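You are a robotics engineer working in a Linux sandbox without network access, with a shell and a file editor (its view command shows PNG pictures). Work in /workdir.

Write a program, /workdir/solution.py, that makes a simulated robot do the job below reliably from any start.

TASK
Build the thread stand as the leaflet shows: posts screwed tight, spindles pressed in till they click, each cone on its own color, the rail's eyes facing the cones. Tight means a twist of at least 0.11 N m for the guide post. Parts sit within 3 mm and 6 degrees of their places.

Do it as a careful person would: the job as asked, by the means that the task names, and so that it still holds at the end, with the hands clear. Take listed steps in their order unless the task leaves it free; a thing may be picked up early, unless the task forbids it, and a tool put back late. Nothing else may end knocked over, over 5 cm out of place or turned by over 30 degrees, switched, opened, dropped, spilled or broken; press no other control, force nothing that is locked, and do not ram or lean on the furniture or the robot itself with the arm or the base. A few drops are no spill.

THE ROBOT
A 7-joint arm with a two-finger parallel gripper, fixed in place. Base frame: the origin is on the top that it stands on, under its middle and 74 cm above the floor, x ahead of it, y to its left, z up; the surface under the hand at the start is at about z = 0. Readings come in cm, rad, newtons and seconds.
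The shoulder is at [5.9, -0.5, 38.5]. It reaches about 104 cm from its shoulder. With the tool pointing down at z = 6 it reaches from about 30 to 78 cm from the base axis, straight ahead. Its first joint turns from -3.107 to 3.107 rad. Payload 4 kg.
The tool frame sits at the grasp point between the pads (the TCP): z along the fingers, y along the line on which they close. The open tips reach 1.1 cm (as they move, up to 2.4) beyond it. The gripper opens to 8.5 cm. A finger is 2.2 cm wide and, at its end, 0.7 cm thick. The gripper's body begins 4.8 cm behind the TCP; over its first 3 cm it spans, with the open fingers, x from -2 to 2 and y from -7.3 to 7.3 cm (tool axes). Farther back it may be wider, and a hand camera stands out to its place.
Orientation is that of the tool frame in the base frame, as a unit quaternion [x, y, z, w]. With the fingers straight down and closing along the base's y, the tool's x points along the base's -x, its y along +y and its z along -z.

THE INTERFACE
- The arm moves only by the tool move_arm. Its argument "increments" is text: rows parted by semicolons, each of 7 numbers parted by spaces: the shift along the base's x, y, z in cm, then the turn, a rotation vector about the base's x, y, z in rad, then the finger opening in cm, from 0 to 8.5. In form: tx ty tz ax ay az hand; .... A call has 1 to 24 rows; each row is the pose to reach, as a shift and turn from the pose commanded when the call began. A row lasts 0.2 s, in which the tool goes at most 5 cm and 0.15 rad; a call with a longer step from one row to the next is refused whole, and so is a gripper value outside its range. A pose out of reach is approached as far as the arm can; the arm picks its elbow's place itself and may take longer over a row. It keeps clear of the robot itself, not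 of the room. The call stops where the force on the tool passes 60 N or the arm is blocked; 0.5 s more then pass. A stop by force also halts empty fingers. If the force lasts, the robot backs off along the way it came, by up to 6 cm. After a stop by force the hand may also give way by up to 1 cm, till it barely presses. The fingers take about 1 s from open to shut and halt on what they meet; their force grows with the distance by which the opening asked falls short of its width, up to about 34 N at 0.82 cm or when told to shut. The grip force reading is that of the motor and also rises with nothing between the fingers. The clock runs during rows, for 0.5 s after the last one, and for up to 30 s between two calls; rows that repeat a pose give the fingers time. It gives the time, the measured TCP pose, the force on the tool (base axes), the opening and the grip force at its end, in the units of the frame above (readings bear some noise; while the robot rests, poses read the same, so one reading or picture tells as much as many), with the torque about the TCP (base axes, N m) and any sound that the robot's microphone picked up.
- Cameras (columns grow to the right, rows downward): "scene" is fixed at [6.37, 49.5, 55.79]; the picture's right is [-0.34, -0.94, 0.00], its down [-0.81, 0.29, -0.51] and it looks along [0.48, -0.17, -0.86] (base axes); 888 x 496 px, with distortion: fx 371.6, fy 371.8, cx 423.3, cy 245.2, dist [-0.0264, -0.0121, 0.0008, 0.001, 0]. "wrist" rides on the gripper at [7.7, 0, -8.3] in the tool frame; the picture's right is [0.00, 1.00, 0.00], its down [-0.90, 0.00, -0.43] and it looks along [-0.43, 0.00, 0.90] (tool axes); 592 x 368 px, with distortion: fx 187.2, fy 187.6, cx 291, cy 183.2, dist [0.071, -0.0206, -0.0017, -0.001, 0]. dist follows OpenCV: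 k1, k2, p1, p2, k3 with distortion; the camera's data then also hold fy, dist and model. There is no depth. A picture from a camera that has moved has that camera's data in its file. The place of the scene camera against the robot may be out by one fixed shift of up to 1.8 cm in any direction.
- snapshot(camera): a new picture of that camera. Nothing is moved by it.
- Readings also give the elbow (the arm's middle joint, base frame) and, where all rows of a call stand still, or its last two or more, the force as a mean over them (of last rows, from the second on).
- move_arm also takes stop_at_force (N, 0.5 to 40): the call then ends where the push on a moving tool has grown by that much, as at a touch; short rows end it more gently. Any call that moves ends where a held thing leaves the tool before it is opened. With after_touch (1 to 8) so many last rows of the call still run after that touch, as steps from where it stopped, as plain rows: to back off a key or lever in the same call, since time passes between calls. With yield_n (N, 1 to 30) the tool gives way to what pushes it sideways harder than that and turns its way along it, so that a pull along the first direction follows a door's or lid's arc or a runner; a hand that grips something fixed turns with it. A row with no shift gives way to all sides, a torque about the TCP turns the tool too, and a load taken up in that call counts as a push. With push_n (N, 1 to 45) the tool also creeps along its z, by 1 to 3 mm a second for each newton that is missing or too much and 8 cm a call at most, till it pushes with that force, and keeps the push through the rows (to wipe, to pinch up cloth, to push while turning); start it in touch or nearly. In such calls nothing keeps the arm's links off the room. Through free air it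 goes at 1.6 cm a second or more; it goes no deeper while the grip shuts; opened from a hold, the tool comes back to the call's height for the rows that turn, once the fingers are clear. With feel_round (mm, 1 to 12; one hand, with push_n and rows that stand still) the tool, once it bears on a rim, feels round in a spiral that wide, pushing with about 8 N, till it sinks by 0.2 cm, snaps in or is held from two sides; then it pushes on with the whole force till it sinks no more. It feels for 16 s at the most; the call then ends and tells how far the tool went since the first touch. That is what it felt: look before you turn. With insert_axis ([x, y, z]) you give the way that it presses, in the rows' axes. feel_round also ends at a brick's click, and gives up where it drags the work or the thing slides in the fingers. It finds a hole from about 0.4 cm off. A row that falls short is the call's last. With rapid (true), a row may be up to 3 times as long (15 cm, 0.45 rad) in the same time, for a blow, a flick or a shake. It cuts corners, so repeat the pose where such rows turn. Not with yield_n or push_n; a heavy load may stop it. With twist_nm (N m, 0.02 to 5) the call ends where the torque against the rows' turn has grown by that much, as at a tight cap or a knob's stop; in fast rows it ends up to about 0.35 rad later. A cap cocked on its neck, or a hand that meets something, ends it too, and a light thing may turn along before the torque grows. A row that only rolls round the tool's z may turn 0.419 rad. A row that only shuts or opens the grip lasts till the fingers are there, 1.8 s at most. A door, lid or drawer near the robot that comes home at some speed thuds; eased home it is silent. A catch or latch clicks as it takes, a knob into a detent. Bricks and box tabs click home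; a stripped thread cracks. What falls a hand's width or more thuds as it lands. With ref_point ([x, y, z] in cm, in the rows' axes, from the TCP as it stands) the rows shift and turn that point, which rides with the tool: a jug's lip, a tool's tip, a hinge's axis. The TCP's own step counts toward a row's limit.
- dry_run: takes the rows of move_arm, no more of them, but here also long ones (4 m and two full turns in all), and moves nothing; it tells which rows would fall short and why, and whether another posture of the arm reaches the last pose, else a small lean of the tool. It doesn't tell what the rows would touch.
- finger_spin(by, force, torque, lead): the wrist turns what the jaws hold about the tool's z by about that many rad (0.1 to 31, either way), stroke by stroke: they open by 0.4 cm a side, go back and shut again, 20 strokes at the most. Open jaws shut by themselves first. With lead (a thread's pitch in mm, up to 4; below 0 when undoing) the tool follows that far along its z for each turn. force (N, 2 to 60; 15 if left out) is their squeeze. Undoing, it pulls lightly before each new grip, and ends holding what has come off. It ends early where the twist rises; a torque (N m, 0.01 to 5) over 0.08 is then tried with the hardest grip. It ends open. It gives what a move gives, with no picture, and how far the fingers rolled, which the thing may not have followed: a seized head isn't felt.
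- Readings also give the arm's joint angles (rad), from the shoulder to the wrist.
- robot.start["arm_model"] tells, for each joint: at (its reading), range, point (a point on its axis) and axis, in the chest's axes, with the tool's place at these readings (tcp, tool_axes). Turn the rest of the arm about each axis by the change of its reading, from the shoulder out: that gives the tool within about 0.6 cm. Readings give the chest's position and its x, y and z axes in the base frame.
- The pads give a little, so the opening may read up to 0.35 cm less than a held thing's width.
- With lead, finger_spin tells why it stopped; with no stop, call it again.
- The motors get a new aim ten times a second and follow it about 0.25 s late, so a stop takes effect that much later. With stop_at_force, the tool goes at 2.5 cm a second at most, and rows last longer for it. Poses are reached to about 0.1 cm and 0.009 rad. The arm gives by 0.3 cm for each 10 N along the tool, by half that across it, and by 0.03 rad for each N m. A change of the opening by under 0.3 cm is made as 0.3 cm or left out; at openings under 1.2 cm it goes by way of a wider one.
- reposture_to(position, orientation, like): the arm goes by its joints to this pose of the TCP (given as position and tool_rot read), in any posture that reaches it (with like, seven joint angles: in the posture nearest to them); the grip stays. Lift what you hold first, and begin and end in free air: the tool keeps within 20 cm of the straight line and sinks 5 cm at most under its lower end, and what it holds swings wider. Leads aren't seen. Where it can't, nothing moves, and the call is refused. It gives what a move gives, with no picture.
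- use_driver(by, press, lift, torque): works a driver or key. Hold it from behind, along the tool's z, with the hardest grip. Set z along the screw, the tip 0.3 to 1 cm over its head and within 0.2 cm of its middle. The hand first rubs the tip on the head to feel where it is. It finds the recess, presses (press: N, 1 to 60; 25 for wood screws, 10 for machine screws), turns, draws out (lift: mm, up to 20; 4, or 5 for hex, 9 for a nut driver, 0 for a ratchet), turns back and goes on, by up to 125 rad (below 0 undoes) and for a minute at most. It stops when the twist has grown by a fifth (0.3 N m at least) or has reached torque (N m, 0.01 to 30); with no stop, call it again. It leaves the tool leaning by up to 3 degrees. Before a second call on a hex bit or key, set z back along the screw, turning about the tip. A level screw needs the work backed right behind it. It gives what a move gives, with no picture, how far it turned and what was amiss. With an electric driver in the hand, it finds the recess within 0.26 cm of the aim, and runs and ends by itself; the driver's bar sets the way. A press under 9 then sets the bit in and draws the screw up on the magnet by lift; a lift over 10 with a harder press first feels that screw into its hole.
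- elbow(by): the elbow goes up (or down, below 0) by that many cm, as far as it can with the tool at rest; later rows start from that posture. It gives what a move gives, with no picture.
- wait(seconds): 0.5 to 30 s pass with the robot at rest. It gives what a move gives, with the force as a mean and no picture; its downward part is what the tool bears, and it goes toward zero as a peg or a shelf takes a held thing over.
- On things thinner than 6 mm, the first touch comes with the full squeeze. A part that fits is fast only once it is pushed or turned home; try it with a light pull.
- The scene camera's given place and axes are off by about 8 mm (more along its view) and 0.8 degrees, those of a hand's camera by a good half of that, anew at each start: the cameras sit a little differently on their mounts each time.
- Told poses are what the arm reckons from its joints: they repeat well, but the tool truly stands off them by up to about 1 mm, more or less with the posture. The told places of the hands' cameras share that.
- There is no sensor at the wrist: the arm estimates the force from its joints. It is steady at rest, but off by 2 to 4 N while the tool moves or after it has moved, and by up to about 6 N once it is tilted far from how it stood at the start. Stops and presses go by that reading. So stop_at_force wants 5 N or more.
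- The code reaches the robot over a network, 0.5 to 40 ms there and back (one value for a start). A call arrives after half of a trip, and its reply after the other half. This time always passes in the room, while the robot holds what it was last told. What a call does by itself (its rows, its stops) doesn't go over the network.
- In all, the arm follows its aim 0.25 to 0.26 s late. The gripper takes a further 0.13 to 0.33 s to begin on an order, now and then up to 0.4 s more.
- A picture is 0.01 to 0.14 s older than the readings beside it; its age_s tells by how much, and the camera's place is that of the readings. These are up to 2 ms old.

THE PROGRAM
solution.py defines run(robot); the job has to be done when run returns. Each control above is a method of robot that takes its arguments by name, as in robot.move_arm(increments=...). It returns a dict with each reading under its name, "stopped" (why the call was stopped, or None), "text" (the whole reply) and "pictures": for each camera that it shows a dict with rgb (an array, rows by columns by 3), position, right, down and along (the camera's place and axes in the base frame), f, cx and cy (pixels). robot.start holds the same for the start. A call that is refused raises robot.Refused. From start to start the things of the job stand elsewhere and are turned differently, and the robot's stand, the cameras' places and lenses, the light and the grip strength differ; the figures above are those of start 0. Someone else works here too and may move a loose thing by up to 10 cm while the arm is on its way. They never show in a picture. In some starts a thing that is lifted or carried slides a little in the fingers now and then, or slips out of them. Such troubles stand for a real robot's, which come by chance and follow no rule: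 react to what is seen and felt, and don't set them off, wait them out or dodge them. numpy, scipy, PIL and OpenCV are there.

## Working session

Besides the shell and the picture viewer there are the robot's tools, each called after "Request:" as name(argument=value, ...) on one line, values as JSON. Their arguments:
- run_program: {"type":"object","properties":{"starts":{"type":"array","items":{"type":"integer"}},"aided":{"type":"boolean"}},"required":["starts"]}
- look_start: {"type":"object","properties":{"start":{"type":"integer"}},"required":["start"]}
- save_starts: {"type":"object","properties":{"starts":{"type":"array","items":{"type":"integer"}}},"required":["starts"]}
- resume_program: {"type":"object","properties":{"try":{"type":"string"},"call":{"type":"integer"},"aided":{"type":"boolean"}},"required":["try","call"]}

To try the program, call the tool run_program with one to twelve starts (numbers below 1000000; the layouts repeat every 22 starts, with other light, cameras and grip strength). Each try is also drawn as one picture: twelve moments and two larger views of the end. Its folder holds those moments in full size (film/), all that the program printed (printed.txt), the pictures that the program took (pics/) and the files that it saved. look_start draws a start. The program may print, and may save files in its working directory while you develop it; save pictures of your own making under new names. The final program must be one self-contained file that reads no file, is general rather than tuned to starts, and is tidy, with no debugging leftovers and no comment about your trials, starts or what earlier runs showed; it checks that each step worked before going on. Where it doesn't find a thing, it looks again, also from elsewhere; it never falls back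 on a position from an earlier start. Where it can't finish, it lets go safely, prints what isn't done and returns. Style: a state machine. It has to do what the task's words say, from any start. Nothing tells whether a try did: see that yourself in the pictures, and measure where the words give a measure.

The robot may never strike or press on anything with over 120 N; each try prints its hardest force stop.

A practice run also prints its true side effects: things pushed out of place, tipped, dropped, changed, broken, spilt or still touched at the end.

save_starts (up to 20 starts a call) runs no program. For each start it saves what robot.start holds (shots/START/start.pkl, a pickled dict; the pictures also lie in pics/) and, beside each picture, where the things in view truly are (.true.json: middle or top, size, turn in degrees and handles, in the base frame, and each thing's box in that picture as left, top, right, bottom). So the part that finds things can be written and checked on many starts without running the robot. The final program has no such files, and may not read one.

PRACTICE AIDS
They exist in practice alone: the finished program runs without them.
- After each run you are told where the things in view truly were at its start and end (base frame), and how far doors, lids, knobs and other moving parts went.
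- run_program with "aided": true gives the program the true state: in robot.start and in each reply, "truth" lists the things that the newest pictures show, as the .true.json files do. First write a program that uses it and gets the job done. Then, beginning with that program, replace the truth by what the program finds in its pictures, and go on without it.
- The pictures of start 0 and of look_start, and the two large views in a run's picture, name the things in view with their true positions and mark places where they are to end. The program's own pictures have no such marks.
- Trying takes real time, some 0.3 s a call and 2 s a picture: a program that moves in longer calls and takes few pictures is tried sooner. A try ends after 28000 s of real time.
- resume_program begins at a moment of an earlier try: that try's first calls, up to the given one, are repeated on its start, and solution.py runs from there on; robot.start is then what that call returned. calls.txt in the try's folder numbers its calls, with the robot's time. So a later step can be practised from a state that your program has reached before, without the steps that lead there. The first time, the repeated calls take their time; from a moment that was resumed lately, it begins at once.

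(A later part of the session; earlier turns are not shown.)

```bash
cd /workdir && cat src/10_geometry.py src/20_shapes.py src/40_scene.py
```

```text
"""Builds the thread stand: posts, spindles, cones, pincushion, rail.

Lengths are in cm, angles in rad, forces in N, all in the robot's base frame.
"""
import re

import cv2
import numpy as np
from scipy.ndimage import gaussian_filter1d, minimum_filter1d
from scipy.optimize import least_squares
from scipy.spatial.transform import Rotation

# ---------------------------------------------------------------- geometry

UP = np.array([0.0, 0.0, 1.0])
DEG = np.pi / 180


def unit(v):
    return v / (np.linalg.norm(v, axis=-1, keepdims=True) + 1e-12)


def wrap(angle):
    return (angle + np.pi) % (2 * np.pi) - np.pi


def rot(vector):
    return cv2.Rodrigues(np.asarray(vector, float))[0]


def rotvec(matrix):
    return Rotation.from_matrix(matrix).as_rotvec()


def heading(angle):
    return np.array([np.cos(angle), np.sin(angle), 0.0])


def bearing(vector):
    return np.arctan2(vector[1], vector[0])


def angle_between(a, b):
    return np.arccos(np.clip(unit(a) @ unit(b), -1, 1))


def swing(a, b):
    """The shortest rotation that takes direction a to direction b."""
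    return rot(unit(np.cross(a, b) + [1e-9, 0, 0]) * angle_between(a, b))


def at_height(point, z):
    return np.array([point[0], point[1], z])


def circle(x, y, z, radius, count):
    """Points on a level circle, and its tangents there."""
    t = np.linspace(0, 2 * np.pi, count, endpoint=False)
    return (np.c_[x + radius * np.cos(t), y + radius * np.sin(t), z + 0 * t],
            np.c_[-np.sin(t), np.cos(t), 0 * t])


def grid(*axes):
    return np.stack(np.meshgrid(*axes, indexing="ij"), -1).reshape(-1, len(axes))


class Pose:
    def __init__(self, p, R=np.eye(3)):
        self.p, self.R = np.array(p, float), np.array(R, float)

    def __call__(self, points):
        return np.asarray(points, float) @ self.R.T + self.p

    def __matmul__(self, other):
        return Pose(self(other.p), self.R @ other.R)

    def local(self, points):
        return (np.asarray(points, float) - self.p) @ self.R

    def inverse(self):
        return Pose(-self.p @ self.R, self.R.T)

    def shifted(self, shift):
        return Pose(self.p + shift, self.R)

    def nudged(self, step):
        """Shifted by step[:3] and turned by step[3:], both in its own axes."""
        return Pose(self(step[:3]), self.R @ rot(step[3:6]))

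    @property
    def axis(self):
        return self.R[:, 2]

    @property
    def yaw(self):
        return bearing(self.R[:, 0])


def level(point, yaw=0.0):
    return Pose(point, rot(yaw * UP))


# ---------------------------------------------------------------- the things

MAT_TOP, HOLDER_TOP, BASE_TOP = 1.3, 2.7, 3.9
MAT_HALF = np.array([44.0, 19.0])  # its y points to the robot's side
LEAFLET_TOP, LEAFLET_LEAN = 27.0, 66 * DEG
# The base's frame: origin in the yellow ring, x toward the brass ring, y toward the studs.
BOARD_MIDDLE, BOARD_HALF = np.array([3.3, 2.5]), np.array([16.5, 6.5])
RINGS = {"pink": (-8.21, 0.0), "yellow": (0.0, 0.0), "blue": (8.21, 0.0)}
RING_RADII = (2.1, 3.5)
STUDS = ((-10.21, 7.02), (10.21, 7.02))
STUD_HEIGHT, THREAD = 1.2, 0.4  # the thread takes a post down the last of the way
BRASS_RING, BRASS_RADIUS, BRASS_HEIGHT = (16.15, 0.5), 2.75, 0.8


class Block:
    """A convex solid, given by its faces' normals and offsets in a frame."""

    def __init__(self, pose, normals, offsets):
        self.pose, self.normals, self.offsets = pose, np.array(normals, float), np.array(offsets, float)

    @classmethod
    def between(cls, pose, low, high):
        return cls(pose, np.vstack([np.eye(3), -np.eye(3)]), np.r_[high, -np.array(low)])

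    def distance(self, points):
        return (self.pose.local(points) @ self.normals.T - self.offsets).max(-1)


class Bank:
    """Everything beyond the clear table on the robot's side of the mat: it rises as the leaflet leans."""

    def __init__(self, mat, stations, clear):
        self.mat, self.stations, self.clear = mat, stations, clear

    def distance(self, points):
        q = self.mat.local(points)
        front = MAT_HALF[1] + np.interp(q[..., 0], self.stations, self.clear)
        return np.maximum((front - q[..., 1]) * np.sin(LEAFLET_LEAN) + points[..., 2] * np.cos(LEAFLET_LEAN),
                          points[..., 2] - LEAFLET_TOP)


class Lathe:
    """A round part along its z.

    The profile lists (height, radius, material above); body is the span of heights in the part's own colours;
    marks are circles that show on it: (height, radius, way out as radial and axial, material within).
    """

    def __init__(self, profile, body, marks=()):
        self.h, self.r = np.array([row[:2] for row in profile], float).T
        self.h += 1e-4 * np.arange(len(profile))
        self.materials = [row[2] for row in profile]
        self.length = self.h[-1]
        self.body, self.marks = body, marks
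        self.colours = sorted(set(self.materials) - {"any"})
        h, r, rows = np.r_[0, self.h, self.length], np.r_[0, self.r, 0], []
        for i, material in enumerate([self.materials[0], *self.materials]):
            rise, flare = h[i + 1] - h[i], r[i + 1] - r[i]
            width = np.hypot(rise, flare)
            turns = np.array([-50, 0, 50] if rise > 2 * abs(flare) else [-135, -45, 45, 135]) * DEG
            steps = min(int(np.ceil(width / 0.9)), 10)
            for t, turn in grid((np.arange(steps) + 0.5) / steps, turns):
                radius = r[i] + t * flare
                rows.append(((h[i] + t * rise, radius, turn, rise / width, -flare / width,
                              radius * width / steps * (turns[1] - turns[0])), material))
        self.patches, self.patch_materials = map(np.array, zip(*rows))

    def radius(self, h):
        return np.interp(h, self.h, self.r)

    def distance(self, points):
        rho, h = np.hypot(points[..., 0], points[..., 1])[..., None], points[..., 2:]
        nearest = np.clip(h, self.h[:-1], self.h[1:])
        return np.hypot(np.maximum(rho - self.radius(nearest), 0), h - nearest).min(-1)

    def pieces(self):
        """Point sets whose hulls make up the part."""
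        rims = [circle(0, 0, h, r, 14)[0] for h, r in zip(self.h, self.r)]
        return [np.vstack(pair) for pair in zip(rims, rims[1:])]

    def balls(self):
        """Rows of x, y, z, radius that fill the part."""
        if self.r.max() < 1:
            h = np.linspace(self.r[0], self.length - self.r[-1], 12)
            return np.c_[0 * h, 0 * h, h, self.radius(h)]
        rims = [circle(0, 0, h, self.radius(h) - 0.5, 10)[0] for h in np.linspace(0.5, self.length - 0.6, 4)]
        return np.c_[np.vstack(rims), np.full(40, 0.5)]

    def hides(self, points, directions):
        steps = np.geomspace(0.12, self.length, 22)[:, None, None]
        q = points + steps * directions
        within = (q[..., 2] > 0) & (q[..., 2] < self.length)
        return (within & (np.hypot(q[..., 0], q[..., 1]) < self.radius(q[..., 2]) - 0.015)).any(0)

    def edges(self, eye):
        """Edge points seen from the eye: (points, tangents, ways out, material within)."""
        rows = []
        rho, phi = np.hypot(*eye[:2]), bearing(eye)
        for i, material in enumerate(self.materials[:-1]):
            rise, flare = self.h[i + 1] - self.h[i], self.r[i + 1] - self.r[i]
            cosine = (self.r[i] + flare / rise * (eye[2] - self.h[i])) / (rho + 1e-9)
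            if rise > 0.5 and abs(cosine) < 1:
                for side in (-1, 1):
                    out = heading(phi + side * np.arccos(cosine))
                    for t in np.linspace(0.1, 0.9, int(3 + 1.5 * rise)):
                        rows.append((out * (self.r[i] + t * flare) + UP * (self.h[i] + t * rise),
                                     out * flare + UP * rise, out, material))
        for i, (h, r) in enumerate(zip(self.h, self.r)):
            lean = UP * np.sign(h - self.length / 2) * 0.7
            material = self.materials[min(i, len(self.h) - 2)]
            rows += [(p, t, np.cross(t, UP) + lean, material) for p, t in zip(*circle(0, 0, h, r, 28))]
        outline = len(rows)
        for h, r, radial, axial, material in self.marks:
            rows += [(p, t, radial * np.cross(t, UP) + axial * UP, material) for p, t in zip(*circle(0, 0, h, r, 20))]
        points, tangents, outs, materials = map(np.array, zip(*rows))
        to_eye = unit(eye - points)
        keep = ~self.hides(points, to_eye)
        keep[:outline] &= ~self.hides(points, -to_eye)[:outline]
        return points[keep], tangents[keep], outs[keep], materials[keep]


class Bar(Lathe):
    """The rail: z along it, x toward its eyes, y along its two holes. Its colour is judged on the rod within it."""

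    half, holes, eyes = np.array([1.2, 0.65]), (1.4, 21.8), (3.4, 11.6, 19.8)

    def __init__(self):
        super().__init__([(0, 0.6, "teal"), (23.2, 0.6, "teal")], body=(0, 23.2))
        self.block = Block.between(Pose([0, 0, 0]), [*-self.half, 0], [*self.half, self.length])
        self.hole_centres = np.outer(self.holes, UP)

    def radius(self, h):
        return np.full_like(h, self.half[0], float)

    def distance(self, points):
        eyes = [np.linalg.norm(points - [2.2, 0, h], axis=-1) - 1.0 for h in self.eyes]
        return np.min([self.block.distance(points), *eyes], 0)

    def pieces(self):
        return [grid(self.half[0] * np.array([-1, 1]), self.half[1] * np.array([-1, 1]), [h, h + self.length / 4])
                for h in np.arange(4) * self.length / 4]

    def balls(self):
        centres = np.vstack([grid([-0.55, 0.55], [0], np.linspace(0.65, self.length - 0.65, 16)),
                             grid([2.5], [0], self.eyes)])
        return np.c_[centres, np.full(len(centres), 0.65)]

    def edges(self, eye):
        axes, half = np.eye(3), np.r_[self.half, self.length / 2]
        middle, rows = UP * half[2], []
        for a, b, along in ((0, 1, 2), (0, 2, 1), (1, 2, 0)):
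            for sa, sb in grid([-1, 1], [-1, 1]):
                corner = middle + sa * half[a] * axes[a] + sb * half[b] * axes[b]
                if (sa * (eye - corner)[a] > 0) != (sb * (eye - corner)[b] > 0):
                    rows += [(corner + t * half[along] * axes[along], axes[along], sa * axes[a] + sb * axes[b], "teal")
                             for t in np.linspace(-0.85, 0.85, 30 if along == 2 else 6)]
        face = np.sign(eye[1]) * half[1]
        for h in self.holes:
            for p, t in zip(*circle(0, 0, 0, 0.45, 12)):
                rows.append(([p[0], face, h + p[1]], [t[0], 0, t[1]], [-p[0], 0, -p[1]], "any"))
        return tuple(map(np.array, zip(*rows)))


class Board:
    """The base's markings, as edges to measure it by."""

    def edges(self, eye):
        rows = []
        for colour, (x, y) in RINGS.items():
            for radius, side in zip(RING_RADII, (-1, 1)):
                rows += [(p, t, side * np.cross(t, UP), colour) for p, t in zip(*circle(x, y, 0, radius, 36))]
        for a in (0, 1):
            for side in (-1, 1):
                out, along = side * np.eye(3)[a], np.eye(3)[1 - a]
                edge = np.r_[BOARD_MIDDLE, 0] + out * BOARD_HALF[a]
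                if (eye - edge) @ out < -0.5:
                    rows += [(edge + t * BOARD_HALF[1 - a] * along, along, out, "wood")
                             for t in np.linspace(-0.9, 0.9, int(2 * BOARD_HALF[1 - a]))]
        return tuple(map(np.array, zip(*rows)))


def cone_shape(colour):
    return Lathe([(0, 2.64, "any"), (0.2, 2.64, "any"), (0.2, 2.58, colour), (8.0, 2.04, colour), (8.4, 1.4, colour),
                  (8.4, 1.0, "any"), (9.4, 1.0, "any")], body=(0.2, 8.0),
                 marks=[(9.4, 0.6, -1, 0, "any"), (0, 1.05, -1, 0, "any"), (0.3, 2.58, 0.3, -1, colour)])


POST = Lathe([(0, 0.9, "any"), (1.6, 0.9, "brown"), (14.5, 0.9, "brown"), (14.5, 0.4, "any"), (15.85, 0.4, "any"),
              (16, 0.25, "any")], body=(1.6, 14.5), marks=[(1.6, 0.9, 0.3, -1, "brown")])
SPINDLE = Lathe([(0, 0.28, "black"), (0.15, 0.4, "black"), (1.3, 0.4, "black"), (1.3, 0.8, "black"),
                 (3.2, 0.8, "black"), (3.4, 0.5, "black"), (8.05, 0.5, "black"), (8.3, 0.3, "black")], body=(0, 8.3))
CUSHION = Lathe([(0, 2.19, "brown"), (2.0, 2.19, "red"), (3.0, 2.05, "red"), (3.7, 1.4, "red"), (4.1, 0.3, "red")],
                body=(0, 3.2))
RAIL, BOARD = Bar(), Board()


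def fingertip(opening):
    """How far the fingertips reach beyond the TCP."""
    return 2.4 - 0.093 * max(opening / 2 - 0.5, 0) ** 2


def hand_pieces(opening):
    """Point sets, in the tool's frame, whose hulls cover the hand in the wrist camera's picture."""
    y, z = opening / 2, fingertip(opening)
    pieces = [grid([-2, 2.1], [-2, 2], [-7, -4.9])]
    for side in ([1, 1, 1], [1, -1, 1]):
        pad = grid([-1.1, 1.1], [y, y + 0.75], [z - 3.8, z])
        back = np.vstack([grid([-0.8, 0.8], [y + 0.7], [z - 0.5]), grid([-0.8, 0.8], [y + 0.5, y + 1.5], [z - 3.8])])
        joint = np.vstack([grid([-2, 2], [y, y + 1.3], [z - 3.9]), grid([-2, 2], [y - 0.2, y + 3.2], [z - 5.2])])
        pieces += [side * pad, side * back, side * np.vstack([joint, grid([-2, 2], [1.0, 6.5], [-8.0])])]
    return pieces


def hand_balls(opening):
    """Rows of x, y, z, radius that fill the hand and the wrist, in the tool's frame."""
    y, z = opening / 2, fingertip(opening)
    half = [(x, y + 0.38, z - back, 0.42) for x in (-0.7, 0, 0.7) for back in (0.4, 1.2, 2.2)]
    half += [(x, y + 0.8, z - 3.2, 0.8) for x in (-0.5, 0.5)]
    half += [(x, y + out, z - 5.0, 1.1) for x in (-1, 1) for out in (0.8, 2.2)]
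    half += [(x, (y + 2.2 + 5.6) / 2 + 0.3, (z - 5.0 - 7.5) / 2, 1.3) for x in (-0.8, 0.8)]
    half += [(x, 5.4 + 0.15 * y, -7.8, 1.4) for x in (-0.7, 0.7)]
    body = [(0, 0, -10.5, 4.3), (0, 0, -14, 4.5), (0, 0, -18, 5), (0, 0, -22, 5), (0, 0, -26.5, 5.2), (0, 0, -31, 6),
            (5, 0, -10.5, 2.3), (8.2, -1.2, -9.8, 2.1), (8.2, 1.2, -9.8, 2.1),
            (5.5, -2.5, -18, 3), (5.5, 2.5, -18, 3)]
    return np.vstack([half, np.array(half) * [1, -1, 1, 1], body])


# ---------------------------------------------------------------- what is known of the table

FOUND = 0.42  # the least figure of measure() at which a part counts as seen
UNKNOWN_TOP = 21.0  # until the table is surveyed, the hand stays over this height


class Part:
    def __init__(self, name, shape):
        self.name, self.shape = name, shape
        self.pose = None  # None while its place is unknown
        self.home = False  # whether it was felt or heard to go all the way into its seat
        self.done = False  # and then seen to stay there

    def distance(self, points):
        return self.shape.distance(self.pose.local(points))

    @property
    def middle(self):
        return self.pose(UP * self.shape.length / 2)

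    @property
    def upright(self):
        return self.pose.axis[2] > np.cos(12 * DEG)


def along(origin, axis):
    """A pose with this z axis whose x is level."""
    x = unit(np.cross(UP, axis)) if abs(axis[2]) < 0.999 else unit(np.cross([0, 1, 0], axis))
    return Pose(origin, np.column_stack([x, np.cross(axis, x), axis]))


class Scene:
    def __init__(self):
        self.mount = np.zeros(6)
        self.mat_colour = None
        self.base = self.mat = self.bank = None
        self.holders, self.surveyed = [], False
        self.posts = [Part("guide post", POST) for _ in STUDS]
        self.spindles = [Part("spindle", SPINDLE) for _ in RINGS]
        self.cones = {colour: Part(colour + " cone", cone_shape(colour)) for colour in RINGS}
        self.cushion, self.rail = Part("pincushion", CUSHION), Part("rail", RAIL)
        self.parts = [*self.cones.values(), self.rail, *self.posts, *self.spindles, self.cushion]

    def others(self, *but):
        return [part for part in self.parts if part.pose and part not in but]

    def board(self):
        return Block.between(self.base, [*(BOARD_MIDDLE - BOARD_HALF), -BASE_TOP], [*(BOARD_MIDDLE + BOARD_HALF), 0])

    def slabs(self):
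        """The flat things that parts may rest on, with the heights of their tops."""
        mat = Block.between(self.mat, [*-MAT_HALF, -5], [*MAT_HALF, 0])
        return [(mat, MAT_TOP), *((holder, HOLDER_TOP) for holder in self.holders), (self.board(), BASE_TOP)]

    def ground(self, points):
        """The height of what lies under points."""
        low = np.asarray(points) * [1, 1, 0] + 0.5 * UP
        return np.max([np.where(slab.distance(low) < 0, top, 0.0) for slab, top in self.slabs()], 0)

    def clearance(self, points, radii, but=(), floors=1.0):
        """The least gap between balls and all that is known; gaps to the flat things count floors times."""
        if not self.surveyed:
            return (points[..., 2] - radii - UNKNOWN_TOP).min(-1)
        flat = [Block(Pose([0, 0, 0]), [UP], [0]), *(slab for slab, _ in self.slabs()),
                Block.between(self.base, [*np.subtract(BRASS_RING, 2.4), -1], [*np.add(BRASS_RING, 2.4), BRASS_HEIGHT]),
                *(Block.between(self.base, [x - 0.3, y - 0.3, -1], [x + 0.3, y + 0.3, STUD_HEIGHT]) for x, y in STUDS)]
        gaps = [(solid.distance(points) - radii).min(-1) * floors for solid in flat]
        gaps += [(solid.distance(points) - radii).min(-1) for solid in [self.bank, *self.others(*but)]]
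        return np.min(gaps, 0)

    def learn_colour(self, views):
        """Takes the mat's colour from just round the base."""
        rim = self.base(grid(np.arange(-14, 21), [-7, -6, 11, 12], [MAT_TOP - BASE_TOP]))
        seen = [view.sample(view.colour, rim) for view in views]
        self.mat_colour = np.median(np.vstack([values[ok] for values, ok in seen]), 0)

    def classify(self, view):
        """Sorts a picture's pixels by material, allowing for its exposure."""
        frame, half = (self.mat, MAT_HALF) if self.mat else (self.base.shifted((MAT_TOP - BASE_TOP) * UP), [30, 16])
        values, ok = view.sample(view.colour, frame(grid(np.arange(-half[0], half[0]), np.arange(-half[1], half[1]), [0])))
        ok &= (np.abs(values - self.mat_colour) < [0.08, 0.08, 0.6]).all(-1)
        view.classify([*self.mat_colour[:2], np.median(values[ok, 2]) if ok.sum() > 40 else self.mat_colour[2]])

    def add_holder(self, parts):
        """A holder lies under parts that stand in a row."""
        feet = np.array([part.pose.p for part in parts if part.pose and part.upright and part.pose.p[2] < 2])
        if len(feet) > 1:
            first, last = max(((a, b) for a in feet for b in feet), key=lambda ab: np.linalg.norm(ab[0] - ab[1]))
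            self.holders.append(Block.between(level(at_height(first, 0), bearing(last - first)),
                                              [-2.2, -1.9, 0], [np.linalg.norm(last - first) + 2.2, 1.9, HOLDER_TOP]))

    def sunk_to(self, pose):
        """The height under which a part at this pose is out of sight."""
        return self.ground(pose.p) + 0.05 if pose.axis[2] > 0.9 else -np.inf

    def lying(self, shape, centres, ways):
        """Origins and axes of a part that lies over these points, headed these ways."""
        radii = [RAIL.half[1]] * 2 if shape is RAIL else {SPINDLE: (0.8, 0.55), CUSHION: (2.19, 2.19)}.get(
            shape, shape.radius(np.array([0.25, 0.75]) * shape.length))
        low, high = (centres * [1, 1, 0] + k * shape.length * ways for k in (-0.25, 0.25))
        low, high = (p + (self.ground(p) + r)[:, None] * UP for p, r in zip((low, high), radii))
        return (low + high) / 2 - shape.length / 2 * unit(high - low), unit(high - low)

    def resting_poses(self, shape, centres, lying):
        """Origins and axes of a part that stands or lies with its middle over these points."""
        if not lying:
            return centres + self.ground(centres)[:, None] * UP, np.tile(UP, (len(centres), 1))
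        ways = np.array([heading(a) for a in np.arange(0, 360, 7.5 if shape.length > 10 else 15) * DEG])
        return self.lying(shape, np.repeat(centres, len(ways), 0), np.tile(ways, (len(centres), 1)))

    def search(self, part, views, near=None, radius=np.inf):
        """Looks for a part anywhere on the table, or near a point; sets its pose and tells whether it is found."""
        shape, part.pose = part.shape, None
        covers = [view.cover(self.others(part)) for view in views]
        cells = self.mat(grid(np.arange(-60, 60, 0.5), np.arange(-21, 32, 0.5), [0])) * [1, 1, 0]
        if near is not None:
            cells = cells[np.linalg.norm((cells - near)[:, :2], axis=-1) < radius]
        cells = cells[self.bank.distance(cells + 2 * UP) > -2]
        shares, guesses = [view.share(shape.colours) for view in views], []
        for lying in ([True] if shape is RAIL else [False, True]):
            rise = shape.radius(np.array(shape.length / 2)) if lying else shape.length / 2
            middles = cells + (self.ground(cells) + rise)[:, None] * UP
            seen = [view.sample(share, middles, cover) for view, share, cover in zip(views, shares, covers)]
            votes = sum(values * ok for values, ok in seen) / (sum(ok for _, ok in seen) + 0.3)
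            centres = cells[np.argsort(-votes)[:min((votes > 0.3).sum(), 400 if lying else 3000)]]
            if len(centres):
                origins, axes = self.resting_poses(shape, centres, lying)
                alike, sight = likeness(shape, origins, axes, views, covers)
                alike, middles = alike * (sight > 0.4), origins + axes * shape.length / 2
                for _ in range(4):
                    i = np.argmax(alike)
                    guesses.append((alike[i], along(origins[i], axes[i])))
                    alike[(np.linalg.norm(middles - middles[i], axis=-1) < 3) & (axes @ axes[i] > 0.5)] = -1
        results = []
        for _, part.pose in [guess for guess in guesses if guess[0] > max(g[0] for g in guesses) - 0.25]:
            results.append((self.measure(part, views, rough=True), part.pose))
        quality, part.pose = max(results, key=lambda result: result[0], default=(0, None))
        if quality < FOUND:
            part.pose = None
        return part.pose is not None

    def at_rest(self, part, pose):
        """The pose of plain rest that a pose is close to, or None."""
        shape, ground = part.shape, float(self.ground(pose.p))
        if pose.axis[2] > np.cos(7 * DEG):
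            sunk = {(POST, HOLDER_TOP): 1.4, (POST, BASE_TOP): 0 if part.home else -THREAD,
                    (SPINDLE, HOLDER_TOP): 1.3, (SPINDLE, BASE_TOP): 1.25}.get((shape, ground), 0)
            rest = Pose(at_height(pose(UP * shape.length / 2), ground - sunk))
            return rest if abs(rest.p[2] - pose.p[2]) < (1.2 if shape is POST else 0.8) else None
        origin, axis = self.lying(shape, pose(UP * shape.length / 2)[None], unit(pose.axis * [1, 1, 0])[None])
        rest = Pose(origin[0], swing(pose.axis, axis[0]) @ pose.R)
        return rest if angle_between(rest.axis, pose.axis) < 6 * DEG and abs(rest.p[2] - pose.p[2]) < 0.7 else None

    def measure(self, part, views, rough=False):
        """Refines a part's pose, and gives a figure from 0 to 1 for how well the pictures bear it out."""
        shape, upright, results = part.shape, part.upright, []
        covers, floor = [view.cover(self.others(part)) for view in views], self.sunk_to(part.pose)

        def freedom(shift, height, lean, turn):
            frame = level(pose(UP * shape.length / 2), bearing(pose.axis))
            return Freedom(frame, [shift, shift, height, lean, lean, 0 if upright else turn])

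        for askew in ((0, 1) if rough else (0,)):
            pose = part.pose
            if rough:
                pose = improve_likeness(shape, pose, freedom(0.8, 0.6 * askew, 0.07 * askew, 0.15), views, covers, floor)
                pose = fit_edges(shape, pose, freedom(0.5, 0.5 * askew, 0.05 * askew, 0.1), views, covers, (9, 6, 4), floor)[0]
            rest = self.at_rest(part, pose)
            pose, lean = rest or pose, 0.03 if rest is None else 0.01 if shape in (POST, SPINDLE) or not upright else 0.002
            pose, met = fit_edges(shape, pose, freedom(0.5, 0.05 if rest else 0.3, lean, 0.08), views, covers, floor=floor)
            alike, sight = likeness(shape, pose.p[None], pose.axis[None], views, covers, floor)
            quality = (2 * alike[0] + met) / 3 * min(sight[0] / 0.3, 1) if alike[0] > 0.2 else 0.0
            results.append((quality - 0.05 * (rest is None), pose))
        quality, pose = max(results, key=lambda result: result[0])
        part.pose = self.find_eyes(pose, views) if shape is RAIL and rough else pose
        return quality

    def measure_held(self, part, tool, view):
        """Refines the pose of a part in the fingers, where it can only have slid or swung along the pads."""
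        shape, covers, floor, results = part.shape, [view.hand], self.sunk_to(part.pose), []
        for far in (False, True):
            pose = part.pose
            if far:
                wide = Freedom(tool, [0.8, 0.02, 1.0, 0, 0.15, 0])
                pose = improve_likeness(shape, pose, wide, [view], covers, floor)
                pose = fit_edges(shape, pose, wide, [view], covers, (9, 6), floor)[0]
            narrow = Freedom(tool, [0.15, 0.04, 0.25, 0.004, 0.03, 0.004])
            pose, met = fit_edges(shape, pose, narrow, [view], covers, floor=floor)
            alike = likeness(shape, pose.p[None], pose.axis[None], [view], covers, floor)[0][0]
            results.append(((alike + met) / 2 - 0.04 * far, pose))
        quality, part.pose = max(results, key=lambda result: result[0])
        return quality

    def is_missing(self, part, view):
        """Whether a picture has a good sight of a part's place and does not show it there."""
        alike, sight = likeness(part.shape, part.pose.p[None], part.pose.axis[None], [view],
                                [view.cover(self.others(part))], self.sunk_to(part.pose))
        return sight[0] > 0.5 and alike[0] < 0.12 and np.linalg.norm(part.middle - view.pose.p) < 50

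    def move_base(self, pose):
        for part in self.others():
            if part.done:
                part.pose = pose @ self.base.inverse() @ part.pose
        self.base = pose

    def track_base(self, views):
        """Measures the base anew, and shifts what is fixed on it; tells whether it is seen."""
        known = self.base
        for moved in (False, True):
            if moved:
                guess = search_base(views, known.p, 16)[0]
                self.move_base(Pose(at_height(guess.p, known.p[2]), guess.R))
            covers = [view.cover(self.others()) for view in views]
            if sum(view.find_edges(BOARD, self.base, cover, 2)[3] for view, cover in zip(views, covers)) < 50:
                break
            base, met = fit_edges(BOARD, self.base, Freedom(self.base, [0.5, 0.5, 0, 0, 0, 0.03]), views, covers,
                                  (12, 8, 5, 3, 2) if moved else (5, 3, 2))
            if met > 0.55:
                self.move_base(base)
                return True
        self.move_base(known)
        return False

    @staticmethod
    def find_eyes(pose, views):
        """The rail's pose with its x on the side where the brass eyes are."""
        def brassiness(trial):
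            wire = np.vstack([circle(2.45, h, 0, 0.65, 12)[0] for h in RAIL.eyes])[:, [0, 2, 1]]
            beside = wire + 4.1 * UP * np.where(wire[:, 2:] < RAIL.length / 2, 1, -1)
            total = 0.0
            for view in views:
                warm = cv2.blur(view.colour[..., 0] - view.colour[..., 1], (3, 3))
                (on, ok), (off, ok_too) = (view.sample(warm, trial(points)) for points in (wire, beside))
                total += ((on - off) * ok * ok_too).sum()
            return total
        return max((pose, pose @ level([0, 0, 0], np.pi)), key=brassiness)
```

```bash
cd /workdir && cat src/30_vision.py; cat dev/patch.py dev/lib.py dev/d0.py
```

```text
# ---------------------------------------------------------------- pictures

# Mean and spread of log(red/green), log(blue/green) and log(brightness), all relative to the mat.
MATERIALS = {
    "mat": ((0.0, 0.0, -0.03), (0.055, 0.065, 0.24)),
    "wood": ((0.16, -0.28, 0.15), (0.08, 0.09, 0.24)),
    "carpet": ((0.14, -0.10, 0.0), (0.05, 0.06, 0.25)),
    "white": ((0.04, -0.11, 0.42), (0.06, 0.07, 0.16)),
    "pink": ((0.74, 0.32, -0.15), (0.20, 0.13, 0.45)),
    "yellow": ((0.13, -0.82, 0.0), (0.10, 0.22, 0.40)),
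    "blue": ((-0.33, 0.33, -0.35), (0.11, 0.12, 0.45)),
    "teal": ((-0.46, -0.03, -0.05), (0.13, 0.08, 0.45)),
    "black": ((0.04, -0.08, -1.0), (0.07, 0.09, 0.32)),
    "brown": ((0.25, -0.27, -0.68), (0.08, 0.09, 0.28)),
    "red": ((0.42, -0.17, -0.05), (0.11, 0.10, 0.30)),
}


def look_up(image, pixels):
    """The image's values at pixel positions of any array shape."""
    rows, columns = pixels[..., 1].round().astype(int), pixels[..., 0].round().astype(int)
    return image[rows.clip(0, image.shape[0] - 1), columns.clip(0, image.shape[1] - 1)]


class View:
    """One picture with its camera. The mount is the camera's true place relative to the told one."""

    def __init__(self, picture, mount, tool=None, opening=None):
        rgb = picture["rgb"].astype(np.float32)
        self.light, self.size = (rgb / 255) ** 2.2, np.array(rgb.shape[1::-1])
        u, _, vt = np.linalg.svd(np.column_stack([picture["right"], picture["down"], picture["along"]]))
        self.told = Pose(picture["position"], u @ vt)
        self.focal = np.array([picture["f"], picture.get("fy", picture["f"])])
        self.centre = np.array([picture["cx"], picture["cy"]])
        self.distortion = np.array(picture.get("dist", np.zeros(5)))[:4]
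        self.tool, self.opening = tool, opening
        logs = np.log(cv2.GaussianBlur(rgb, (0, 0), 0.6) + 10)
        self.colour = np.dstack([logs[..., 0] - logs[..., 1], logs[..., 2] - logs[..., 1], logs.mean(-1)])
        self.shares = {}
        self.remount(mount)

    def remount(self, mount):
        self.pose = self.told.nudged(mount)
        self.hand = self.paint([self.tool(piece) for piece in hand_pieces(self.opening)] if self.tool else [], 2)

    def project(self, points, pose=None):
        """Pixel positions of points, and whether they lie in the picture."""
        q = (pose or self.pose).local(points).astype(points.dtype)
        x, y = np.moveaxis(q[..., :2] / np.maximum(q[..., 2:], 0.05), -1, 0)
        k1, k2, p1, p2 = self.distortion
        r = np.minimum(x * x + y * y, 3.3)
        gain = 1 + k1 * r + k2 * r * r
        pixels = self.centre + self.focal * np.stack([x * gain + 2 * p1 * x * y + p2 * (r + 2 * x * x),
                                                      y * gain + 2 * p2 * x * y + p1 * (r + 2 * y * y)], -1)
        return pixels, (r < 3.3) & ((pixels > 3) & (pixels < self.size - 4)).all(-1)

    def paint(self, pieces, margin):
        """A mask of the hulls of these point sets."""
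        mask = np.zeros(self.size[::-1], np.uint8)
        for piece in pieces:
            ahead = piece[self.pose.local(piece)[:, 2] > 0.3]
            if len(ahead) > 2:
                pixels = self.project(ahead)[0].clip(-3000, 3000)
                cv2.fillConvexPoly(mask, cv2.convexHull(pixels.round().astype(np.int32)), 1)
        return cv2.dilate(mask, np.ones((2 * margin + 1,) * 2, np.uint8)) > 0

    def cover(self, parts):
        """A mask of what the hand and these parts hide."""
        return self.hand | self.paint([part.pose(piece) for part in parts for piece in part.shape.pieces()], 1)

    def sample(self, image, points, cover=None):
        """The image's values at points, and whether these are in plain sight."""
        pixels, inside = self.project(points)
        return look_up(image, pixels), inside & ~look_up(self.hand if cover is None else cover, pixels)

    def classify(self, mat_colour):
        """Works out each pixel's share of every material."""
        colour = self.colour - np.float32(mat_colour)
        odds = np.array([np.exp(-0.5 * (((colour - np.float32(mean)) / np.float32(spread)) ** 2).sum(-1).clip(0, 60))
                         for mean, spread in MATERIALS.values()])
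        self.shares = dict(zip(MATERIALS, odds / (odds.sum(0) + 1e-7)))
        self.shares["red"] = cv2.morphologyEx(self.shares["red"], cv2.MORPH_CLOSE, np.ones((7, 7)))

    def share(self, materials):
        return np.minimum(sum(self.shares[m] for m in materials), 1)

    def find_edges(self, shape, pose, cover, reach, floor=-np.inf):
        """Looks for a shape's edges within reach (pixels) of where the pose puts them.

        Gives the edge points in the shape's frame, the pixels found, their normals, and how many were in sight.
        """
        points, tangents, outs, materials = shape.edges(pose.local(self.pose.p))
        pixels, keep = self.project(pose(points))
        along = unit(self.project(pose(points + 0.01 * unit(tangents)))[0] - pixels)
        normals = along[:, ::-1] * [1, -1]
        normals *= np.sign(((self.project(pose(points + 0.01 * outs))[0] - pixels) * normals).sum(-1))[:, None]
        steps = np.arange(-reach - 2, reach + 2.01, 0.25)
        lines = pixels[:, None] + steps[:, None] * normals[:, None]
        keep &= ~look_up(cover, lines[:, np.abs(steps) <= 2]).any(-1) & (pose(points)[:, 2] > floor)
        if not keep.any():
            return points[keep], pixels[keep], normals[keep], 0
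        points, pixels, normals, materials, lines = (a[keep] for a in (points, pixels, normals, materials, lines))
        profiles = cv2.remap(self.light, lines.astype(np.float32), None, cv2.INTER_LINEAR, borderMode=cv2.BORDER_REPLICATE)
        slope = np.linalg.norm(gaussian_filter1d(profiles, 3, axis=1, order=1, mode="nearest"), axis=-1)
        slope *= 460 / (profiles.mean((1, 2))[:, None] + 0.01) ** 0.55
        weight = np.ones_like(slope)
        for material in set(materials) & set(self.shares):
            rows = materials == material
            share = look_up(self.shares[material], lines[rows])
            weight[rows] = (-14 * gaussian_filter1d(share, 5, axis=1, order=1, mode="nearest")).clip(0.03, 1)
        weight *= (np.abs(steps) <= reach) * np.exp(-0.5 * (steps / reach) ** 2) * ~look_up(cover, lines)
        peak = np.zeros_like(slope, bool)
        peak[:, 1:-1] = (slope[:, 1:-1] >= slope[:, :-2]) & (slope[:, 1:-1] > slope[:, 2:])
        merit = slope * weight * peak
        rows, best = np.arange(len(points)), merit.argmax(1).clip(1, len(steps) - 2)
        before, top, after = (slope[rows, best + k] for k in (-1, 0, 1))
        offset = steps[best] + 0.125 * ((before - after) / (before - 2 * top + after - 1e-9)).clip(-1, 1)
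        found = (top > 4) & (merit[rows, best] > 1.2)
        return points[found], (pixels + offset[:, None] * normals)[found], normals[found], len(points)


class Freedom:
    """The ways a pose may be off: spreads of shift and turn along the axes of a frame, about its origin."""

    def __init__(self, frame, spreads):
        self.frame, self.spreads = frame, np.array(spreads, float)

    def apply(self, pose, amounts):
        return self.frame.nudged(amounts * self.spreads) @ self.frame.inverse() @ pose


def fit_edges(shape, pose, freedom, views, covers, reaches=(5, 3, 2), floor=-np.inf):
    """The pose that lays a shape's edges on the pictures', and the share of edges in sight that it meets."""
    amounts, met = np.zeros(6), 0.0
    for reach in reaches:
        found = [view.find_edges(shape, freedom.apply(pose, amounts), cover, reach, floor)
                 for view, cover in zip(views, covers)]

        def misses(trial):
            moved = freedom.apply(pose, trial)
            return np.concatenate([((view.project(moved(points))[0] - pixels) * normals).sum(-1)
                                   for view, (points, pixels, normals, _) in zip(views, found)])

        counts = [len(f[0]) for f in found]
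        if sum(counts) < 8:
            return pose, 0.0
        trust = np.repeat([100 / max(n, 25) for n in counts], counts)
        for _ in range(5):
            miss = misses(amounts)
            slopes = np.column_stack([(misses(amounts + 0.01 * e) - miss) / 0.01 for e in np.eye(6)])
            weights = trust / (1 + (miss / (0.25 * reach)) ** 2)
            amounts = amounts - np.linalg.solve(slopes.T @ (weights[:, None] * slopes) + np.eye(6),
                                                slopes.T @ (weights * miss) + amounts)
        met = (np.abs(misses(amounts)) < 0.8).sum() / sum(f[3] for f in found)
    return freedom.apply(pose, amounts), met


def likeness(shape, origins, axes, views, covers, floor=-np.inf):
    """For many poses of a part: how well each patch shows its material, less what shows of it where it should not.

    Also gives how much of the part is in sight, summed over the views.
    """
    origins, axes = np.float32(origins)[:, None], np.float32(axes)[:, None]
    h, r, turn, out, rise, area = np.float32(shape.patches.T)
    low, high = shape.body
    stations = np.float32(np.r_[np.linspace(low + 0.3, high - 0.3, 6), low, high])
    widths = np.float32(shape.radius(np.clip(stations, low + 0.01, high - 0.01)))[:, None]
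    hit, weight, stray, margin = np.zeros((4, len(origins)))
    for view, cover in zip(views, covers):
        eye, own = np.float32(view.pose.p), view.share(shape.colours)
        across = unit(np.cross(axes, eye - origins))
        radial = np.cos(turn)[:, None] * np.cross(across, axes) + np.sin(turn)[:, None] * across
        points = origins + h[:, None] * axes + r[:, None] * radial
        facing = ((out[:, None] * radial + rise[:, None] * axes) * unit(eye - points)).sum(-1)
        facing = area * (facing - 0.15).clip(0) * (points[..., 2] > floor)
        facing /= facing.sum(-1, keepdims=True) + 1e-6
        for material in set(shape.patch_materials):
            which = shape.patch_materials == material
            values, seen = view.sample(own if material == "any" else view.shares[material], points[:, which], cover)
            seen = seen * facing[:, which]
            if material == "any":
                stray, margin = stray + (values * seen).sum(-1), margin + seen.sum(-1)
            else:
                hit, weight = hit + (values * seen).sum(-1), weight + seen.sum(-1)
        middles = origins + stations[:, None] * axes
        gaps = 0.2 + 0.01 * np.linalg.norm(eye - middles, axis=-1, keepdims=True)
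        to_eye = unit(eye - middles)
        beyond = np.cross(across, to_eye) * (widths * np.abs((to_eye * axes).sum(-1, keepdims=True)) + gaps)
        ends = (middles + beyond * np.float32([[0]] * 6 + [[1], [-1]]))[:, 6:]
        sides = [(middles + side * (widths + gaps) * across)[:, :6] for side in (-1, 1)]
        values, seen = view.sample(own, np.hstack([*sides, ends]), cover)
        seen = seen * np.r_[[0.05] * 12, 0.2, 0.2] * (middles[:, [*range(6), *range(8)], 2] > floor)
        stray, margin = stray + (values * seen).sum(-1), margin + seen.sum(-1)
    return hit / (weight + 0.1) - stray / (margin + 0.05), weight


def improve_likeness(shape, pose, freedom, views, covers, floor=-np.inf):
    """The pose of best likeness nearby, by drawing poses ever closer round the best ones."""
    draws = np.random.default_rng(0)
    mean, spread = np.zeros(6), np.ones(6)
    origin, axis = freedom.frame.local(pose.p), pose.axis @ freedom.frame.R
    for _ in range(6):
        amounts = np.vstack([mean, mean + spread * draws.standard_normal((250, 6))])
        steps = amounts * freedom.spreads
        turns = Rotation.from_rotvec(steps[:, 3:])
        merit = likeness(shape, freedom.frame(turns.apply(origin) + steps[:, :3]), turns.apply(axis) @ freedom.frame.R.T,
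                         views, covers, floor)[0] - 0.01 * (amounts ** 2).sum(-1)
        best = amounts[np.argsort(-merit)[:20]]
        mean, spread = best.mean(0), best.std(0) + 0.03
    return freedom.apply(pose, mean)


def floor_plan(views, images, frame, half, step):
    """What the views agree on over a level rectangle (rows along its x), NaN where none sees it."""
    xs, ys = (np.arange(-h, h + 1e-6, step) for h in half)
    points = frame(grid(xs, ys, [0])).reshape(len(xs), len(ys), 3)
    layers = []
    for view, image in zip(views, images):
        values, seen = view.sample(image, points)
        layers.append(np.where(seen[..., None], values.reshape(*seen.shape, -1), np.nan))
    return np.ma.median(np.ma.masked_invalid(layers), axis=0).filled(np.nan).astype(np.float32)


def match_pattern(plan, frame, pattern, corner, step, yaws):
    """The pose at which a pattern, whose first cell lies at corner, best matches a square floor plan."""
    pivot, best = (len(plan) - 1) / 2, (frame, 0.0)
    for yaw in yaws:
        turned = cv2.warpAffine(plan, cv2.getRotationMatrix2D((pivot, pivot), -yaw / DEG, 1), plan.shape[1::-1],
                                borderMode=cv2.BORDER_REPLICATE)
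        _, alike, _, (column, row) = cv2.minMaxLoc(cv2.matchTemplate(turned, pattern, cv2.TM_CCOEFF_NORMED))
        if alike > best[1]:
            offset = (np.array([row, column]) - pivot) * step - corner
            best = frame @ level([0, 0, 0], yaw) @ Pose([*offset, 0]), alike
    return best


def search_base(views, middle, radius):
    """The base's likeliest pose within a radius, by its pattern of colours, and how alike it is."""
    step, frame = 0.5, level(at_height(middle, BASE_TOP))
    plan = floor_plan(views, [view.colour[..., :2] for view in views], frame, [radius + 18] * 2, step)
    if np.isnan(plan).all():
        return frame, 0.0
    plan = np.where(np.isnan(plan), np.nanmedian(plan, (0, 1)), plan)
    xs, ys = (np.arange(m - h - 1, m + h + 1.01, step) for m, h in zip(BOARD_MIDDLE, BOARD_HALF))
    cells = grid(xs, ys)
    pattern = np.zeros((len(cells), 2), np.float32)
    pattern[(np.abs(cells - BOARD_MIDDLE) < BOARD_HALF).all(-1)] = MATERIALS["wood"][0][:2]
    for colour, centre in RINGS.items():
        rho = np.linalg.norm(cells - centre, axis=-1)
        pattern[(rho > RING_RADII[0]) & (rho < RING_RADII[1])] = MATERIALS[colour][0][:2]
    pattern = cv2.GaussianBlur(pattern.reshape(len(xs), len(ys), 2), (0, 0), 0.8)
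    return match_pattern(plan, frame, pattern, cells[0], step, np.arange(0, 360, 4) * DEG)


def search_mat(views, middle):
    """The mat's pose, with its y toward the robot, and how alike it is."""
    step, frame = 0.5, level(at_height(middle, MAT_TOP))
    plan = floor_plan(views, [view.share(["mat"]) for view in views], frame, [62, 62], step)
    xs, ys = (np.arange(-h - 3, h + 3.01, step) for h in MAT_HALF)
    cells = grid(xs, ys)
    pattern = (np.abs(cells) < MAT_HALF).all(-1).reshape(len(xs), len(ys)).astype(np.float32)
    plan = np.nan_to_num(plan[..., 0], nan=0.3)
    rough = match_pattern(plan, frame, pattern, cells[0], step, np.arange(0, 180, 4) * DEG)[0]
    mat, alike = match_pattern(plan, frame, pattern, cells[0], step, rough.yaw + np.arange(-3, 3.1, 0.5) * DEG)
    return level(mat.p, mat.yaw + (np.pi if mat.local([0, 0, 0])[1] < 0 else 0)), alike


def search_bank(views, mat):
    """How far the table is seen to be clear on the robot's side of the mat."""
    depth, length = 16, MAT_HALF[0] + 12
    frame = mat @ Pose([0, MAT_HALF[1] + 1 + depth / 2, -MAT_TOP])
    plan = floor_plan(views, [view.share(["wood", "red"]) for view in views], frame, [length, depth / 2], 1.0)
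    blocked = ~(cv2.blur(np.nan_to_num(plan[..., 0]), (1, 3)) > 0.4)
    blocked[:, -1] = True
    return Bank(mat, np.arange(-length, length + 0.5), minimum_filter1d(blocked.argmax(1), 9))


def calibrate(views, base):
    """The wrist camera's mount and the base's pose that agree best in all views, and the usual miss in pixels."""
    spreads = np.array([0.5, 0.5, 0.5, 0.01, 0.01, 0.01, 2, 2, 0.03, 0.1])
    x = np.zeros(10)

    def base_at(y):
        return base.nudged(np.r_[y[6:9] * spreads[6:9], 0, 0, y[9] * spreads[9]])

    for reach in (12, 8, 5, 3, 2, 2):
        found = [view.find_edges(BOARD, base_at(x), view.hand, reach) for view in views]

        def misses(y):
            return np.concatenate([((view.project(base_at(y)(points), view.told.nudged(y[:6] * spreads[:6]))[0] - pixels)
                                    * normals).sum(-1) for view, (points, pixels, normals, _) in zip(views, found)] + [0.3 * y])

        x = least_squares(misses, x, loss="cauchy", f_scale=0.2 * reach, max_nfev=12).x
        for view in views:
            view.remount(x[:6] * spreads[:6])
    return x[:6] * spreads[:6], base_at(x), np.median(np.abs(misses(x)))



# ================= DEV ONLY =================
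import pickle as _pk, time as _tm
np.set_printoptions(suppress=True, precision=2, linewidth=200)
_NM = {'post': 'guide post', 'spindle': 'cone spindle', 'cone': 'quilting cone', 'pincushion': 'round pincushion', 'rail': 'thread guide rail'}
class _Rec:
    def __init__(s, r):
        s.r = r; s.Refused = r.Refused; s.start = r.start; s.log = [('start', {}, s.slim(r.start))]; s.truth = []; s.n = 0; s.job = None
    def slim(s, d):
        d = dict(d)
        if d.get('pictures'): d['pictures'] = {k: {**v, 'rgb': cv2.imencode('.png', v['rgb'])[1]} for k, v in d['pictures'].items()}
        return d
    def __getattr__(s, name):
        def call(**kw):
            s.n += 1
            try: r = getattr(s.r, name)(**kw)
            except s.Refused as e:
                s.log.append((name, kw, str(e))); print('   REFUSED', name, str(e)[:200]); raise
            s.log.append((name, kw, s.slim(r)))
            if name == 'snapshot': s.truth = r.get('truth') or []
            elif name == 'dry_run':
                if 'fall short' in r['text']: print(f'   #{s.n} dry', r['text'][:160])
            elif r['stopped'] or r.get('heard') or len(kw) > 1 or abs(r['contact_force'][2]) > 7:
                o = {k: v for k, v in kw.items() if k != 'increments'}; h = s.job.arm.held
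                print(f'   #{s.n}', name[:6], o, r['position'], 'F', r['contact_force'], 'w', r['grip_width'], (r['stopped'] or '')[:50], r.get('heard') or '', r.get('fingers rolled') or '')
            return r
        return call
def _err(rec, p):
    if p.pose is None: return 'none'
    c = p.middle + (p.pose.R[:, 0] * 1.05 if p.shape is RAIL else 0)
    T = [t for t in rec.truth if t['name'] == _NM[p.name.split()[-1]]]
    tilt = np.arccos(np.clip(p.pose.axis[2], -1, 1)) / DEG
    if not T: return f'at {c} tilt {tilt:.1f}'
    t = min(T, key=lambda t: np.linalg.norm(c - t['centre']))
    return f"at {c} err {c - t['centre']} tilt {tilt:.1f}/{t.get('tilt')}"
def _wrap(cls, name, after):
    f = getattr(cls, name)
    def g(*a, **k):
        r = f(*a, **k); after(r, *a, **k); return r
    g.__name__ = name; setattr(cls, name, g)
def run(robot):
    rec = _Rec(robot); job = Job(rec); rec.job = job; depth = [0]
    for n in [n for n in vars(Job) if not n.startswith('_') and n not in ('run', 'height', 'stands_in', 'find_parts', 'withdraw', 'measure_in_hand')]:
        def mk(f, n):
            def g(s, *a):
                print(f'== {n} #{rec.n} t={s.arm.reply["time_s"]:.0f} {s.part.name if s.part else ""} q={np.round(s.arm.reply["joint angles"], 1)[2:]}'); return f(s, *a)
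            g.__name__ = n; return g
        setattr(Job, n, mk(getattr(Job, n), n))
    f0 = Scene.search
    def srch(s, p, *a, **k):
        depth[0] += 1; r = f0(s, p, *a, **k); depth[0] -= 1; print('   search', p.name, r, _err(rec, p)); return r
    Scene.search = srch
    _wrap(Scene, 'measure', lambda r, s, p, v, rough=False: depth[0] or print(f'   measure {p.name} q={r:.2f}', _err(rec, p)))
    _wrap(Scene, 'measure_held', lambda r, s, p, t, v: print(f'   held q={r:.2f} slid', t.local(p.pose.p) - job.arm.grip.p, rotvec((t.inverse() @ p.pose).R @ job.arm.grip.R.T) / DEG, _err(rec, p)))
    def tb(r, s, v):
        T = [t for t in rec.truth if 'base' in t['name']]
        print('   base', r, s.base.p, f'{s.base.yaw / DEG:.2f}', T and s.base([*BOARD_MIDDLE, -.7]) - T[0]['centre'])
    _wrap(Scene, 'track_base', tb)
    _wrap(Scene, 'is_missing', lambda r, s, p, v: r and print('   missing', p.name, _err(rec, p)))
    _wrap(Job, 'calibrate_closely', lambda r, s: tb(np.round(s.scene.mount * [1, 1, 1, 100, 100, 100], 2), s.scene, 0))
    _wrap(Job, 'make_plan', lambda r, s: print(f'   plan roll {s.arm.roll(s.plan.pick) / DEG:.0f} tilt {tilt_of(s.plan.pick) / DEG:.0f} hold {s.plan.grip.inverse().p}', s.plan.goal and f'-> seated {s.plan.seated} {s.plan.goal.p} roll {s.arm.roll(s.plan.goal @ s.plan.grip.inverse()) / DEG:.0f}'))
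    _wrap(Job, 'sink', lambda r, s: print(f'   sunk {r} h={s.height():.2f} off', s.scene.base.local(s.part.pose.p)[:2] - s.seat.place))
    t0 = _tm.time()
    try: job.run()
    finally:
        _pk.dump(rec.log, open('log.pkl', 'wb')); print(f'real {_tm.time() - t0:.0f}s cpu {_tm.process_time():.0f}s calls {rec.n}')
import sys,time,glob,pickle,json; sys.path.insert(0,'/workdir/dev')
for _f in sorted(glob.glob('/workdir/src/*.py')): exec(compile(open(_f).read(),_f,'exec'))
np.set_printoptions(suppress=True,precision=3,linewidth=200)
PAL=dict(mat=(120,130,150),wood=(230,190,130),carpet=(170,140,150),white=(255,255,255),pink=(255,0,200),yellow=(255,255,0),blue=(0,0,255),teal=(0,220,200),black=(0,0,0),brown=(110,50,0),red=(255,0,0))
def seg(v):
    im=sum(v.shares[k].astype(np.float32)[...,None]*PAL[k] for k in PAL)+np.maximum(1-sum(v.shares[k].astype(np.float32) for k in PAL),0)[...,None]*[0,255,0]
    im[v.hand]=im[v.hand]*.5+[0,60,0]; return im
def mont(f,ims,cols=3,sc=1):
    ims=[cv2.resize(np.clip(i,0,255).astype(np.uint8),None,fx=sc,fy=sc,interpolation=cv2.INTER_AREA if sc<1 else cv2.INTER_CUBIC) for i in ims]
    h=max(i.shape[0] for i in ims); w=max(i.shape[1] for i in ims); ims=[np.pad(i,((0,h-i.shape[0]),(0,w-i.shape[1]),(0,0))) for i in ims]
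    while len(ims)%cols: ims.append(ims[0]*0)
    cv2.imwrite(f,np.vstack([np.hstack(ims[i:i+cols]) for i in range(0,len(ims),cols)])[:,:,::-1])
def mkview(vv,mount=np.zeros(6)):
    l=vv['last']; return View(vv['pic'],mount,Pose(l['position'],Rotation.from_quat(l['tool_rot']).as_matrix()),l['grip_width'])
def truth_of(d):
    T={}
    for vv in d['views']+[d['start']]:
        for t in vv['truth']: T[t['name'],tuple(t['centre'])]=t
    return list(T.values())
def rgb(v): return v.light**(1/2.2)*255
def overlay(v,shape,pose,sc=4,pad=14,cover=None,floor=-9):
    pts=shape.edges(pose.local(v.pose.p))[0]; px,ok=v.project(pose(pts))
    if ok.sum()<3: return np.zeros((8,8,3))
    lo=np.maximum(px[ok].min(0)-pad,0).astype(int); hi=(px[ok].max(0)+pad).astype(int)
    im=cv2.resize(rgb(v)[lo[1]:hi[1],lo[0]:hi[0]],None,fx=sc,fy=sc,interpolation=cv2.INTER_CUBIC).clip(0,255).astype(np.uint8)
    for q in px[ok]: cv2.circle(im,tuple(((q-lo+.5)*sc).astype(int)),1,(0,255,0),-1)
    for q in v.find_edges(shape,pose,v.hand if cover is None else cover,2,floor)[1]: cv2.circle(im,tuple(((q-lo+.5)*sc).astype(int)),1,(255,0,0),-1)
    return im
def load_scene(s):
    from d0 import DS
    cal=pickle.load(open('/workdir/dev/cal.pkl','rb')); d=DS[s]
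    S=Scene(); S.mount=cal[s][0]; S.base=level(cal[s][1],cal[s][2]); vs=[mkview(v,S.mount) for v in d['views']]
    S.learn_colour(vs[:3]); [S.classify(v) for v in vs]
    S.mat,a=search_mat(vs[:4],S.base(np.r_[BOARD_MIDDLE,0])); S.bank=search_bank(vs,S.mat)
    return S,vs,truth_of(d)
def load_log(run):
    L=pickle.load(open(f'/workdir/runs/{run}/log.pkl','rb')); return L
def pose_of(r): return Pose(r['position'],Rotation.from_quat(r['tool_rot']).as_matrix())
def log_view(L,n,mount,cam='wrist'):
    p=dict(L[n][2]['pictures'][cam]); p['rgb']=cv2.imdecode(p['rgb'],1)
    k=n
    while not (isinstance(L[k][2],dict) and 'position' in L[k][2]): k-=1
    return View(p,mount,pose_of(L[k][2]),L[k][2]['grip_width']) if cam=='wrist' else View(p,np.zeros(6))
import pickle,glob,numpy as np,cv2
DS={int(f.split('start')[1].split('/')[0]):pickle.load(open(f,'rb')) for f in glob.glob('/workdir/runs/014_start*/data.pkl')}
```

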